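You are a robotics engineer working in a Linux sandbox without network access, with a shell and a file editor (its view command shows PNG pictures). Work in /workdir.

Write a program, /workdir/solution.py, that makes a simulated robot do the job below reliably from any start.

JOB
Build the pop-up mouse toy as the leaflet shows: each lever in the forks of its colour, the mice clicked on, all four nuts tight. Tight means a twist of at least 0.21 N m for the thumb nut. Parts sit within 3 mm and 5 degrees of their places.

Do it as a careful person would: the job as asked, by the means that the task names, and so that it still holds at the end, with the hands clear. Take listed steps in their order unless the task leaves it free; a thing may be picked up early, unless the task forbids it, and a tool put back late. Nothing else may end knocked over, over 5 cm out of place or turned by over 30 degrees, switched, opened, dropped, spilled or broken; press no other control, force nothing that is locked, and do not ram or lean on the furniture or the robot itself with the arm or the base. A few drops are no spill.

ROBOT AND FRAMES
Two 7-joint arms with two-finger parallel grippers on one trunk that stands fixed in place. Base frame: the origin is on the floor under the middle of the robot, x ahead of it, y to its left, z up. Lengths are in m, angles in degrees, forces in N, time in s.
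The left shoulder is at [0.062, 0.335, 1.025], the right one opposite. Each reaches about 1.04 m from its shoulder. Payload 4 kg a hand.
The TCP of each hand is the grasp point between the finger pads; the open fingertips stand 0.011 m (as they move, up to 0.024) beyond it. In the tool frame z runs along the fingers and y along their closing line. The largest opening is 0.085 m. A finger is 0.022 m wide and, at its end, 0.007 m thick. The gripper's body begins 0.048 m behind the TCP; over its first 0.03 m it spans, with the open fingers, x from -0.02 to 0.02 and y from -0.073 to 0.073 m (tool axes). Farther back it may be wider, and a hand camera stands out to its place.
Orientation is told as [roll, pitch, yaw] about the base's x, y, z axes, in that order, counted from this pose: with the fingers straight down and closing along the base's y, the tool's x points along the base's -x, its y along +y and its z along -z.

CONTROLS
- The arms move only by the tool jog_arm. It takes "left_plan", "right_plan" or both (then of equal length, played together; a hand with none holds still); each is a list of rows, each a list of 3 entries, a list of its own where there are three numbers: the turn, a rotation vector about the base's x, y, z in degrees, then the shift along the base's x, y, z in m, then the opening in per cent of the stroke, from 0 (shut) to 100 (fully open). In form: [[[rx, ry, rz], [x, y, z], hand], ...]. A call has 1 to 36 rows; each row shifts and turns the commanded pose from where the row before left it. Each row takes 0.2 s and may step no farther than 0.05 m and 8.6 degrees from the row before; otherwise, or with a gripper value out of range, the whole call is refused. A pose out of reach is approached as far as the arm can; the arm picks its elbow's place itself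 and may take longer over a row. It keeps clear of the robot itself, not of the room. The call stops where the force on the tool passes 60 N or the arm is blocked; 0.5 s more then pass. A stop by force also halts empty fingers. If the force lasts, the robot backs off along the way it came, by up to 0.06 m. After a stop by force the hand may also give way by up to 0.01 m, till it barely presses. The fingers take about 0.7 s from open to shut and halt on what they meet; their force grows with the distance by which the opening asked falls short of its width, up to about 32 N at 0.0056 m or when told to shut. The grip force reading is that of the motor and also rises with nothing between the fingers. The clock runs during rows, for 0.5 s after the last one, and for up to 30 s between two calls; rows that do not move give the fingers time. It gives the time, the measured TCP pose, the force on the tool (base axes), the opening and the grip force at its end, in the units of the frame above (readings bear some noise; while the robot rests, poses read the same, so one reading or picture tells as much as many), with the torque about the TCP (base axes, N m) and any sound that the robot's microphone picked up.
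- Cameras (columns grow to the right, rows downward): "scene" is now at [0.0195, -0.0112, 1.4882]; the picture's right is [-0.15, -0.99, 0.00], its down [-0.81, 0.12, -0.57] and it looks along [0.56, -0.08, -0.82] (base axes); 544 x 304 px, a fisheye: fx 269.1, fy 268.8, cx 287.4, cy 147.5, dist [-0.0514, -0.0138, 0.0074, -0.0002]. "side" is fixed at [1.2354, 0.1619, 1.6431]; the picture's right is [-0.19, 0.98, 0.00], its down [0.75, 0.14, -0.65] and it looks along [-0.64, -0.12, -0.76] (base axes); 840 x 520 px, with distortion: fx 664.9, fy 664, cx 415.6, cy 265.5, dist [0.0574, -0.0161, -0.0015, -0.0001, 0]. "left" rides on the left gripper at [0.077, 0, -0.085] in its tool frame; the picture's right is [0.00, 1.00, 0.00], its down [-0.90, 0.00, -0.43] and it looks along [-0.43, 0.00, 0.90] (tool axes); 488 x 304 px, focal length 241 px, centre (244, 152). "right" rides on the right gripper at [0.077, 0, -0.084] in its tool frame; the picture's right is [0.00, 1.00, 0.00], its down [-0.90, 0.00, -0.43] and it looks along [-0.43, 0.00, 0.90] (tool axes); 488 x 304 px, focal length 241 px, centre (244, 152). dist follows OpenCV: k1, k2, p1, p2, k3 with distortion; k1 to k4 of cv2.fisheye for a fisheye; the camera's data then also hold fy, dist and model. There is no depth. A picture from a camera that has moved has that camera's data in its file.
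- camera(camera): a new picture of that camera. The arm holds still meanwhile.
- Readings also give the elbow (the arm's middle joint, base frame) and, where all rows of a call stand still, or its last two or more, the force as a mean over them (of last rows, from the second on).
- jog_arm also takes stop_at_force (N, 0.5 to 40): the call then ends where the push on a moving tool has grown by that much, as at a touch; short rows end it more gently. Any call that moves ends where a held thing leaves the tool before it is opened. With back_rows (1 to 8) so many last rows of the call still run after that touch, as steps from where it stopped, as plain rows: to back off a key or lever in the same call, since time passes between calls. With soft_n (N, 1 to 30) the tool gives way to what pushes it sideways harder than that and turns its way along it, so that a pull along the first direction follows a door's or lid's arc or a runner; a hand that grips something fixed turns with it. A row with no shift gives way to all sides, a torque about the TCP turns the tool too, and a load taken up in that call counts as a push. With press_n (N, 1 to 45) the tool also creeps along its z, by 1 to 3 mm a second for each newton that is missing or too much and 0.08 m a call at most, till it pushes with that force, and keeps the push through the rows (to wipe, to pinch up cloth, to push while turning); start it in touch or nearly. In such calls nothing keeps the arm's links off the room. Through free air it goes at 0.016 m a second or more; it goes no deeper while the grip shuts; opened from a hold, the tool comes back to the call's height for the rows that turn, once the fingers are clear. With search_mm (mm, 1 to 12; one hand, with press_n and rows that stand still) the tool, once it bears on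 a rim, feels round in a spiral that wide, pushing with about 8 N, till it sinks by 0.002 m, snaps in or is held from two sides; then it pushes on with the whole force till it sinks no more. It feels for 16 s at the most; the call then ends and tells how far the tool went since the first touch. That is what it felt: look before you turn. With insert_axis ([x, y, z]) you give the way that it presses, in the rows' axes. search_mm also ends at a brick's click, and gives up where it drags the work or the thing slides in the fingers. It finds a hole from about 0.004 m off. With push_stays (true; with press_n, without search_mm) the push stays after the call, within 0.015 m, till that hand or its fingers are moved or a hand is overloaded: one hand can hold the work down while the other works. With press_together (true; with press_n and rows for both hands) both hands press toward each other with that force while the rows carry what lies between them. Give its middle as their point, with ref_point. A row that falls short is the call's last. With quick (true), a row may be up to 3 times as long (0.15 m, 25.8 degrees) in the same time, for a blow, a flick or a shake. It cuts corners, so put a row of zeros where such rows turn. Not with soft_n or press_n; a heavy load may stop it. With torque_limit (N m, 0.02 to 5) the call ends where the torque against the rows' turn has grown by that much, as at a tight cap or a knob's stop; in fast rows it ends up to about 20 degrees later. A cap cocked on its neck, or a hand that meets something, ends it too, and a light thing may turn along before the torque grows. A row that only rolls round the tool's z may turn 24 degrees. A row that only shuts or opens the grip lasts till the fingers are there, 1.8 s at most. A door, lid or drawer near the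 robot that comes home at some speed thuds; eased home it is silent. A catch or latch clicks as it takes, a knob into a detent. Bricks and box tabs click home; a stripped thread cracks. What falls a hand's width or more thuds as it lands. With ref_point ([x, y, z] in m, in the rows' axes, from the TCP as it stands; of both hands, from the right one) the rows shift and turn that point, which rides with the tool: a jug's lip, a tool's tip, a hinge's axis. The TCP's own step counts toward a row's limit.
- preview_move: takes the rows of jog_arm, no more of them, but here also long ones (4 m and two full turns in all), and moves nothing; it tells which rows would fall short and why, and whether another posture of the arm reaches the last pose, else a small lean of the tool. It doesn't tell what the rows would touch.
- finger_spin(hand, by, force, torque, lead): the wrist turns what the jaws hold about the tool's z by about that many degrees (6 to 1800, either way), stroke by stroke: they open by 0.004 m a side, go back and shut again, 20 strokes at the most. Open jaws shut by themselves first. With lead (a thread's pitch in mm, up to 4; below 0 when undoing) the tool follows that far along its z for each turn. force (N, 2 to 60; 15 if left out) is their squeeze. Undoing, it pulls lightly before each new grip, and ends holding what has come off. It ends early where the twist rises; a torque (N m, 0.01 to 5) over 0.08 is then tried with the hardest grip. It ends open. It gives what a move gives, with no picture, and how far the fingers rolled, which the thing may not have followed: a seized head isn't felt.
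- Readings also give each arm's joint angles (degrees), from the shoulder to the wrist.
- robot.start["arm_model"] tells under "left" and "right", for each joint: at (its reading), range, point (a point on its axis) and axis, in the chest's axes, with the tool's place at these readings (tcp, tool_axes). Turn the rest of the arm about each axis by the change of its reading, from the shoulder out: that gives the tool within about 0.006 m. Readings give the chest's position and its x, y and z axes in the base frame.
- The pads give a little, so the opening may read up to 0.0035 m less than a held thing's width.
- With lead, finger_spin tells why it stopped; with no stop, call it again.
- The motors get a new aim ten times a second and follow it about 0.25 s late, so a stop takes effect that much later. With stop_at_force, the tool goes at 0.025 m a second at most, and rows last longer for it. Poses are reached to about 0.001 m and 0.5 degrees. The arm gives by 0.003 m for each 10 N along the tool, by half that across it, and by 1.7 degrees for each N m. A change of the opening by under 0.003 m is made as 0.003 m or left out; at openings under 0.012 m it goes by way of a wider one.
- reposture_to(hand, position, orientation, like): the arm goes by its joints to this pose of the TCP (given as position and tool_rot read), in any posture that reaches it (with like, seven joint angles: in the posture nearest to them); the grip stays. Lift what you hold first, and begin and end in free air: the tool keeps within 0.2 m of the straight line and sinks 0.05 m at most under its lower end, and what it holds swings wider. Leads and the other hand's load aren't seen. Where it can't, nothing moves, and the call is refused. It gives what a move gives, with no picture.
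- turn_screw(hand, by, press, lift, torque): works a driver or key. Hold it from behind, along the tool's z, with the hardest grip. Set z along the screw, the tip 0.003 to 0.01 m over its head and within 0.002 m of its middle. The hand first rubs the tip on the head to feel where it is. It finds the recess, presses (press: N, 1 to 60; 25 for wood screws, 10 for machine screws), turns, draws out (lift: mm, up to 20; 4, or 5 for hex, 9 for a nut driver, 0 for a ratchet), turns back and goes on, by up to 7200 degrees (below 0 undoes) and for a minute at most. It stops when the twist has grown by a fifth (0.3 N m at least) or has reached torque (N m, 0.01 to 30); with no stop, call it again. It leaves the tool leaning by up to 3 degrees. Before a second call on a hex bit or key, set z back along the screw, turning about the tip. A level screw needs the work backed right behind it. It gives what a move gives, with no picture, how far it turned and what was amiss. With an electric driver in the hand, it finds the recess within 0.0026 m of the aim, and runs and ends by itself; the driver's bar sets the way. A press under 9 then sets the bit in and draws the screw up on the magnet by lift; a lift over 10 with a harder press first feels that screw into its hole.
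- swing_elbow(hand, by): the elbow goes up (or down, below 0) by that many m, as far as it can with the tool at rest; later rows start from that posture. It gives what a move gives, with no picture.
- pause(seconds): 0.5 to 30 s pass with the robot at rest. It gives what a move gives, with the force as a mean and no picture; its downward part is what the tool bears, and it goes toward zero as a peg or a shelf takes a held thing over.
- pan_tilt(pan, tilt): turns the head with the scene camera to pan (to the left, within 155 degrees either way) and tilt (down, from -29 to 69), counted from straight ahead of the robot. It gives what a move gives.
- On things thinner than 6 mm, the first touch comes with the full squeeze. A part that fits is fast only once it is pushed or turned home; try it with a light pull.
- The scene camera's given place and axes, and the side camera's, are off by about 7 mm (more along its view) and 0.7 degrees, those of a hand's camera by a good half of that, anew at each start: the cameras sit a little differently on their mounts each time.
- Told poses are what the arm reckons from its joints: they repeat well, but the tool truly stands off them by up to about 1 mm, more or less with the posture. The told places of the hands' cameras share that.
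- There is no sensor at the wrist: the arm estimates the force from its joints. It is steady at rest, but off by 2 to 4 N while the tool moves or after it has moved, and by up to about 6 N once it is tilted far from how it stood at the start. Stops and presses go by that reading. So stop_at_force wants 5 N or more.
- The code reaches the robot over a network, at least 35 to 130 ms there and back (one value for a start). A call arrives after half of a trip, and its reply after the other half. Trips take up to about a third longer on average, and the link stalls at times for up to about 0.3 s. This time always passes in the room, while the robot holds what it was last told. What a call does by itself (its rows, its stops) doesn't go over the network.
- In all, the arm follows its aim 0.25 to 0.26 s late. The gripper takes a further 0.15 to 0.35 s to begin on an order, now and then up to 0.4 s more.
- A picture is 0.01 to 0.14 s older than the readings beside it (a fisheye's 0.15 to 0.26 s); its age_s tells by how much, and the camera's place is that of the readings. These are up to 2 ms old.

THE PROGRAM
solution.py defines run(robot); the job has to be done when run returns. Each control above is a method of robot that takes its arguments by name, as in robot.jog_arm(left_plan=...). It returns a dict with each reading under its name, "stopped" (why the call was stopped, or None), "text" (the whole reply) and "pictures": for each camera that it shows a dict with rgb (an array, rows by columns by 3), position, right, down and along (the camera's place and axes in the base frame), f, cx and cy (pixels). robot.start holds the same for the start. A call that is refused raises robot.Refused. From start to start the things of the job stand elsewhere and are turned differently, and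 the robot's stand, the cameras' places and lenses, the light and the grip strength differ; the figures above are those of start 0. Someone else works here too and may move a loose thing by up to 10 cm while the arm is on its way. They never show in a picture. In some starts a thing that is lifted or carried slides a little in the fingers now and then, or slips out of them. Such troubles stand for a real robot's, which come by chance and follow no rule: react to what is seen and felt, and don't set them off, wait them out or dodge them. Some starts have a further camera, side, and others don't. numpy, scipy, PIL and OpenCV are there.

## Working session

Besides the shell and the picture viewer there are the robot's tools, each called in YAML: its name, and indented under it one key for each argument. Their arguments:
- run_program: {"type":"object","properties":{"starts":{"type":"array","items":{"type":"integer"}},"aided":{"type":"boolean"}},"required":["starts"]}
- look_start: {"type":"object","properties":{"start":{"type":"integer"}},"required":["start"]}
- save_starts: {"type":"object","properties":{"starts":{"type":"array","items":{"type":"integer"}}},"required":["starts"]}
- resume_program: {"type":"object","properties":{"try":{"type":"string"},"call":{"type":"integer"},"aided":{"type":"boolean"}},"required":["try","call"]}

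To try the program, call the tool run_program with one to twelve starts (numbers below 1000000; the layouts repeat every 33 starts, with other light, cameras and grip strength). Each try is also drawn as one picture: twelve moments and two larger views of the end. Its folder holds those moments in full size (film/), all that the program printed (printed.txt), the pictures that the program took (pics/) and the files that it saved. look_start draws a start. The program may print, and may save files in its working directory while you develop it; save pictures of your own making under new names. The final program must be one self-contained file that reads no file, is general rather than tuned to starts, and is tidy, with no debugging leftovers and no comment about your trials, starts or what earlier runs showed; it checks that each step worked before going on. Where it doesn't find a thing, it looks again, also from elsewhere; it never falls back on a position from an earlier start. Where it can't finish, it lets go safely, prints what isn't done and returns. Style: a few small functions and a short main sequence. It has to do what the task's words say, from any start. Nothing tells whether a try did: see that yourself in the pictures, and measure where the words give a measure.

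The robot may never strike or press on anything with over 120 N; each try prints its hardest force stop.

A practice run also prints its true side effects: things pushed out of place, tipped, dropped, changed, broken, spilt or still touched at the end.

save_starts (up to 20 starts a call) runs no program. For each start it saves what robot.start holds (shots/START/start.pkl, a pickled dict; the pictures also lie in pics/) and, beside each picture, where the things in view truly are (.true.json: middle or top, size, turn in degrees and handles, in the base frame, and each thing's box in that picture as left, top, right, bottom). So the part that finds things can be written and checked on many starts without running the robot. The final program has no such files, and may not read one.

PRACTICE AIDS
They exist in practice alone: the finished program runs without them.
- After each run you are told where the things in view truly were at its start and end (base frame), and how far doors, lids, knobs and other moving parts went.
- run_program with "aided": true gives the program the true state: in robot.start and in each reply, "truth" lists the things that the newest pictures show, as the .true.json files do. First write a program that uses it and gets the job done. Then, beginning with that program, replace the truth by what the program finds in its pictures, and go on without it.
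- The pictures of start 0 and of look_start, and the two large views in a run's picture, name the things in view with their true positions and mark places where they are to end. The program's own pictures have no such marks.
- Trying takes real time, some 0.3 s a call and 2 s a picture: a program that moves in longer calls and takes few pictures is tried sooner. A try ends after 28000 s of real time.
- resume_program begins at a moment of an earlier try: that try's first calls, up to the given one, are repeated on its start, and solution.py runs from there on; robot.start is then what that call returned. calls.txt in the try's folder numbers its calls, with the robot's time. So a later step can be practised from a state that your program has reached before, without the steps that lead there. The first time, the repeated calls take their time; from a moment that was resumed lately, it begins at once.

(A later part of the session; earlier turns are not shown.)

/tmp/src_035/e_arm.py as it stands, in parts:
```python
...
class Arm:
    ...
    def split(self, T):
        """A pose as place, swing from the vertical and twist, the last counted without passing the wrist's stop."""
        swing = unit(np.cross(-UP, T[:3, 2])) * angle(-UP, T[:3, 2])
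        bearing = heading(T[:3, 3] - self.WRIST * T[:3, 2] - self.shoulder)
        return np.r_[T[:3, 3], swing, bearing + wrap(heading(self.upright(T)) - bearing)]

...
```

View /tmp/ends.png

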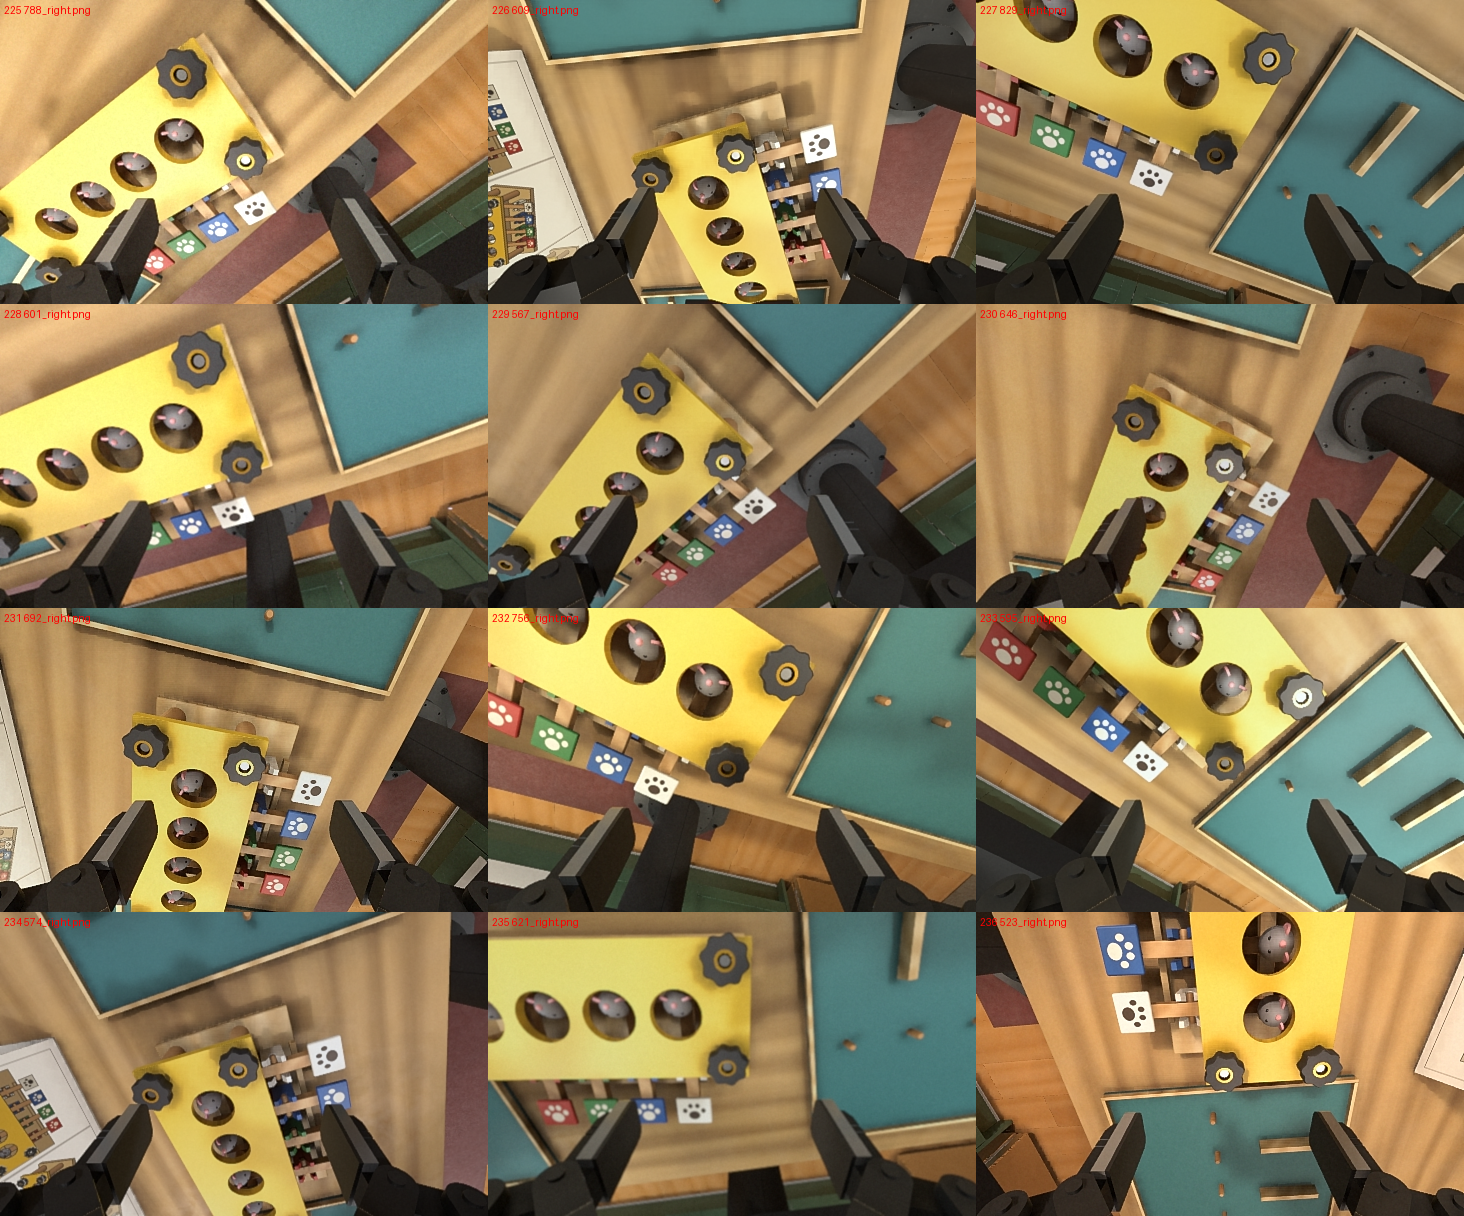

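```bash
cd /workdir && python - <<'E'
import glob
from PIL import Image, ImageDraw
runs=sorted(glob.glob('/workdir/runs/03[67]_start*'))
W,H=488,304
im=Image.new('RGB',(W*3,H*4)); im2=Image.new('RGB',(W*3,H*4))
for i,r in enumerate(runs):
    p=sorted(glob.glob(r+'/pics/*left.png'))[-1]
    a=Image.open(p).convert('RGB').resize((W,H)); ImageDraw.Draw(a).text((4,4),r[-3:]+' '+p.split('/')[-1],fill='red'); im.paste(a,(i%3*W,i//3*H))
    f=Image.open(sorted(glob.glob(r+'/film/*'))[-1]).convert('RGB'); w,h=f.size
    f=f.crop((int(w*.25),int(h*.3),int(w*.75),int(h*.85))).resize((W,H),Image.LANCZOS); ImageDraw.Draw(f).text((4,4),r[-3:],fill='red'); im2.paste(f,(i%3*W,i//3*H))
im.save('/tmp/ends_l.png'); im2.save('/tmp/ends_s.png')
E
```

```text
(no output)
```

View /tmp/ends_l.png

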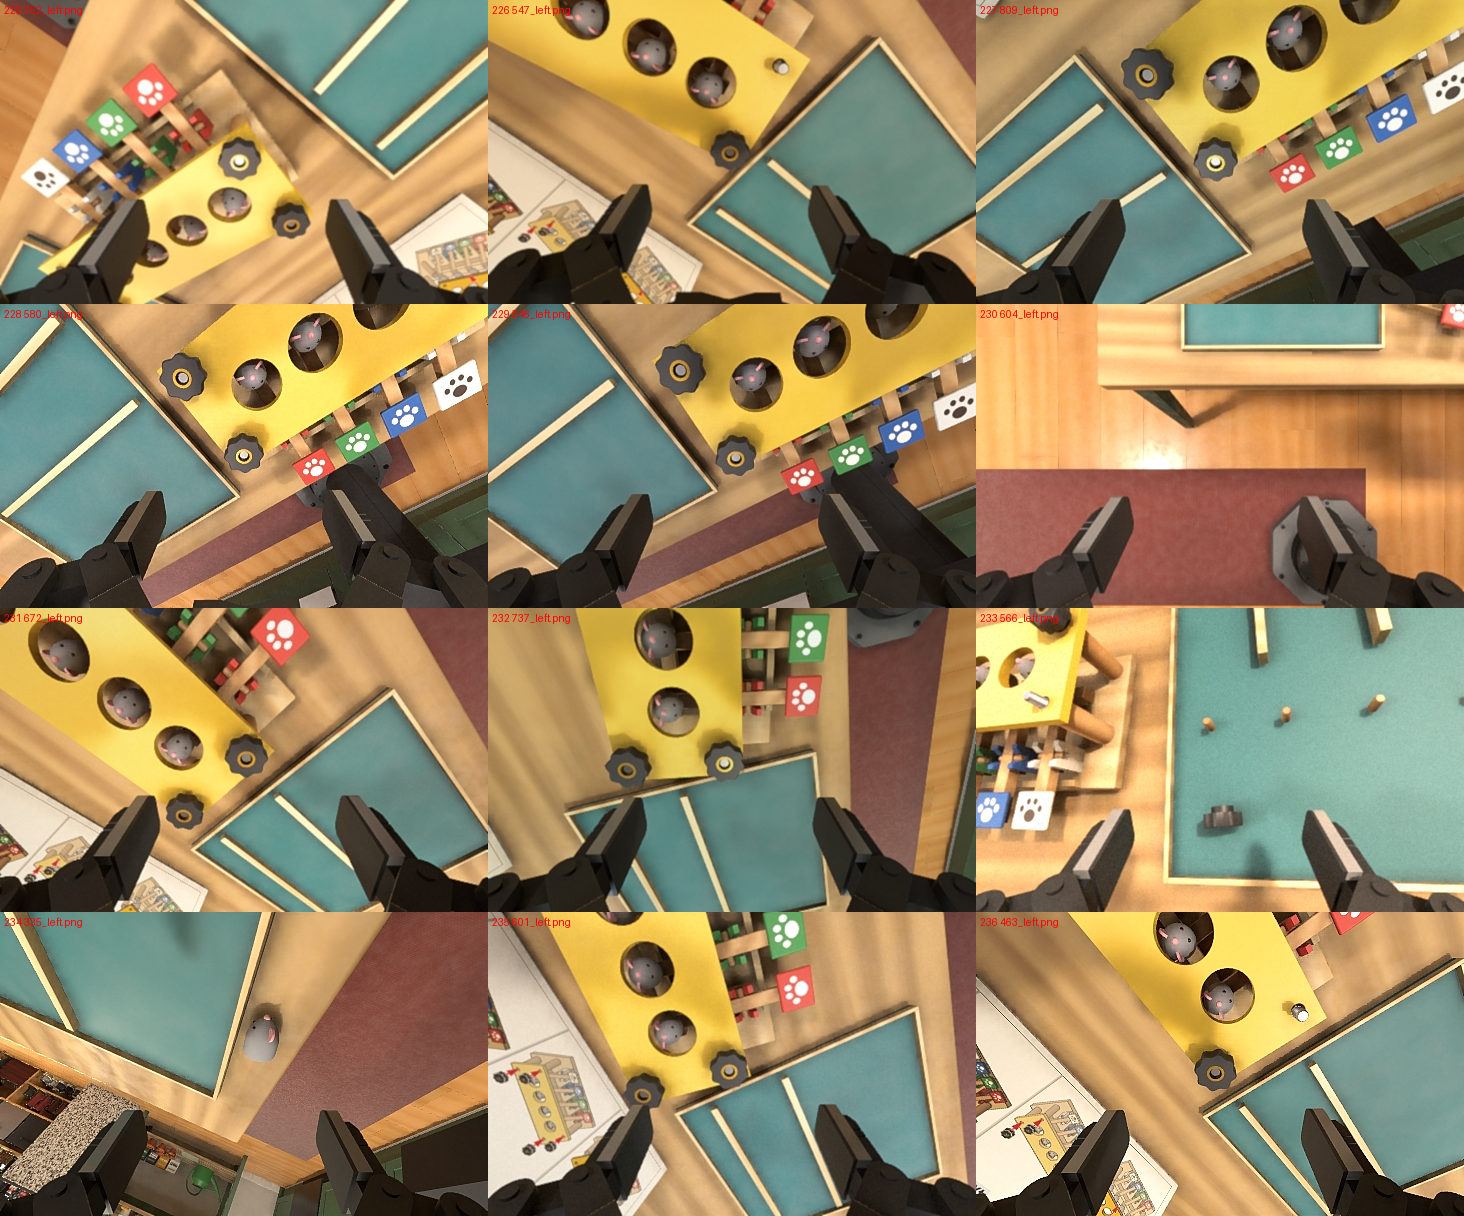

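View /tmp/ends_s.png

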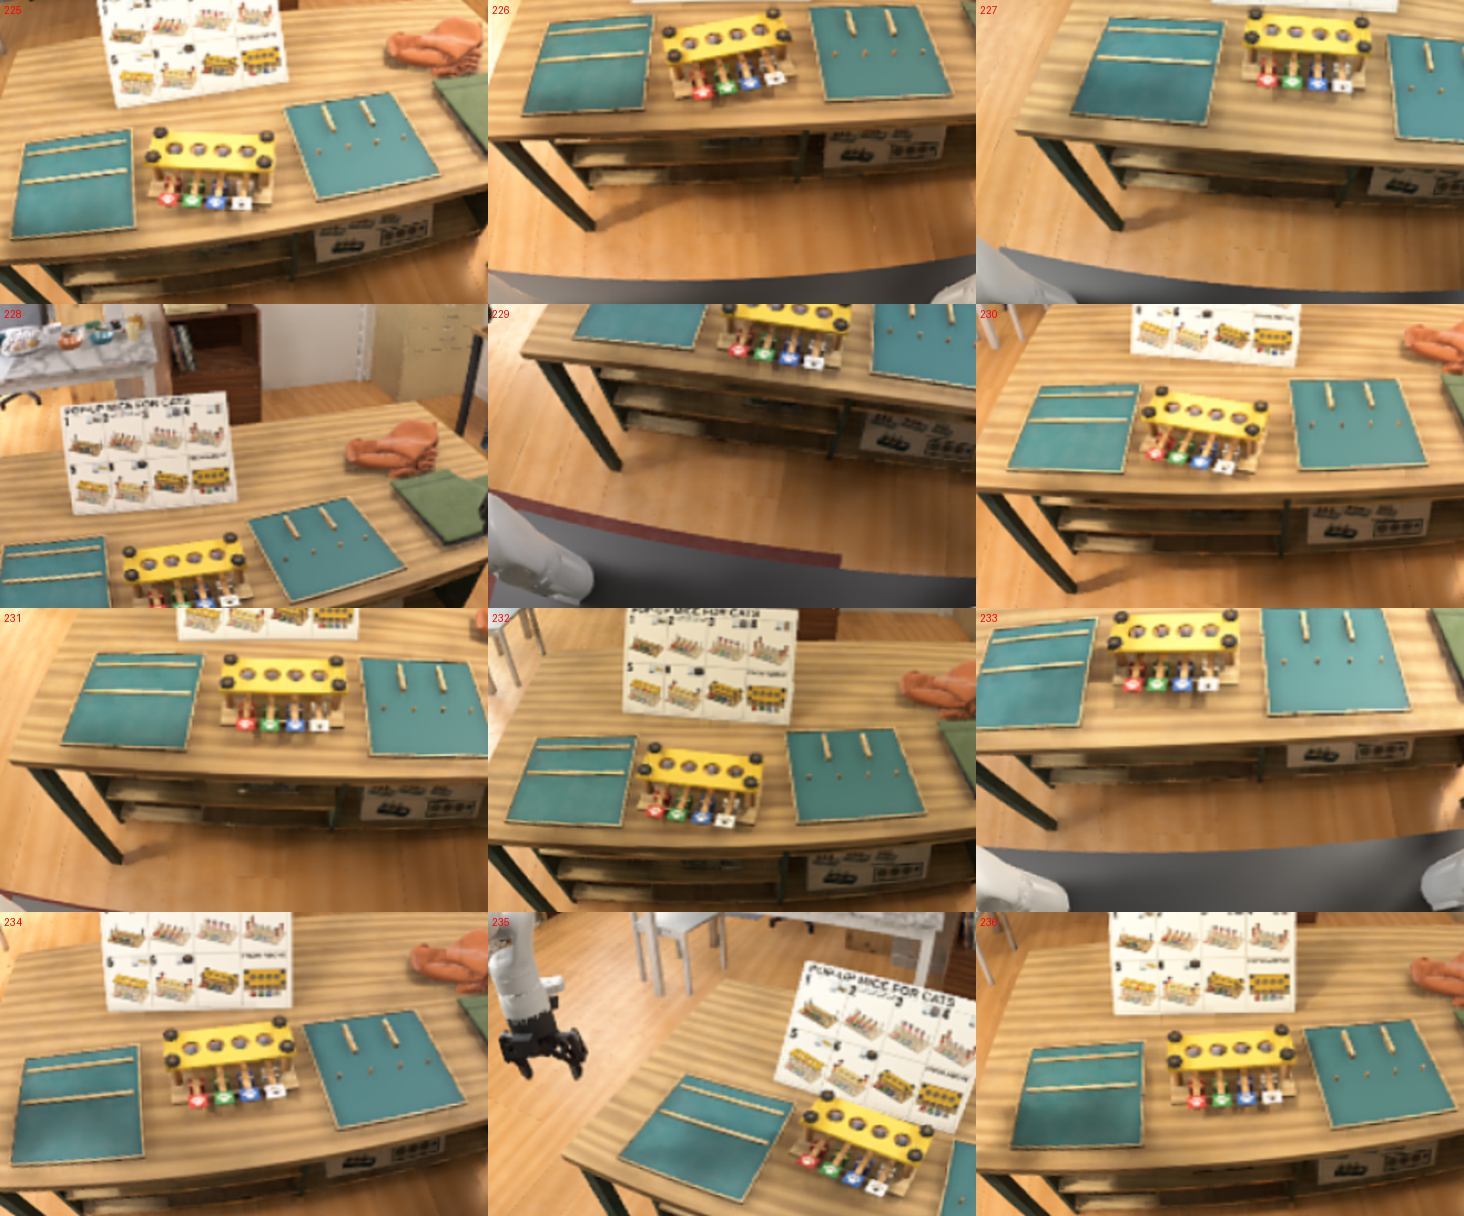

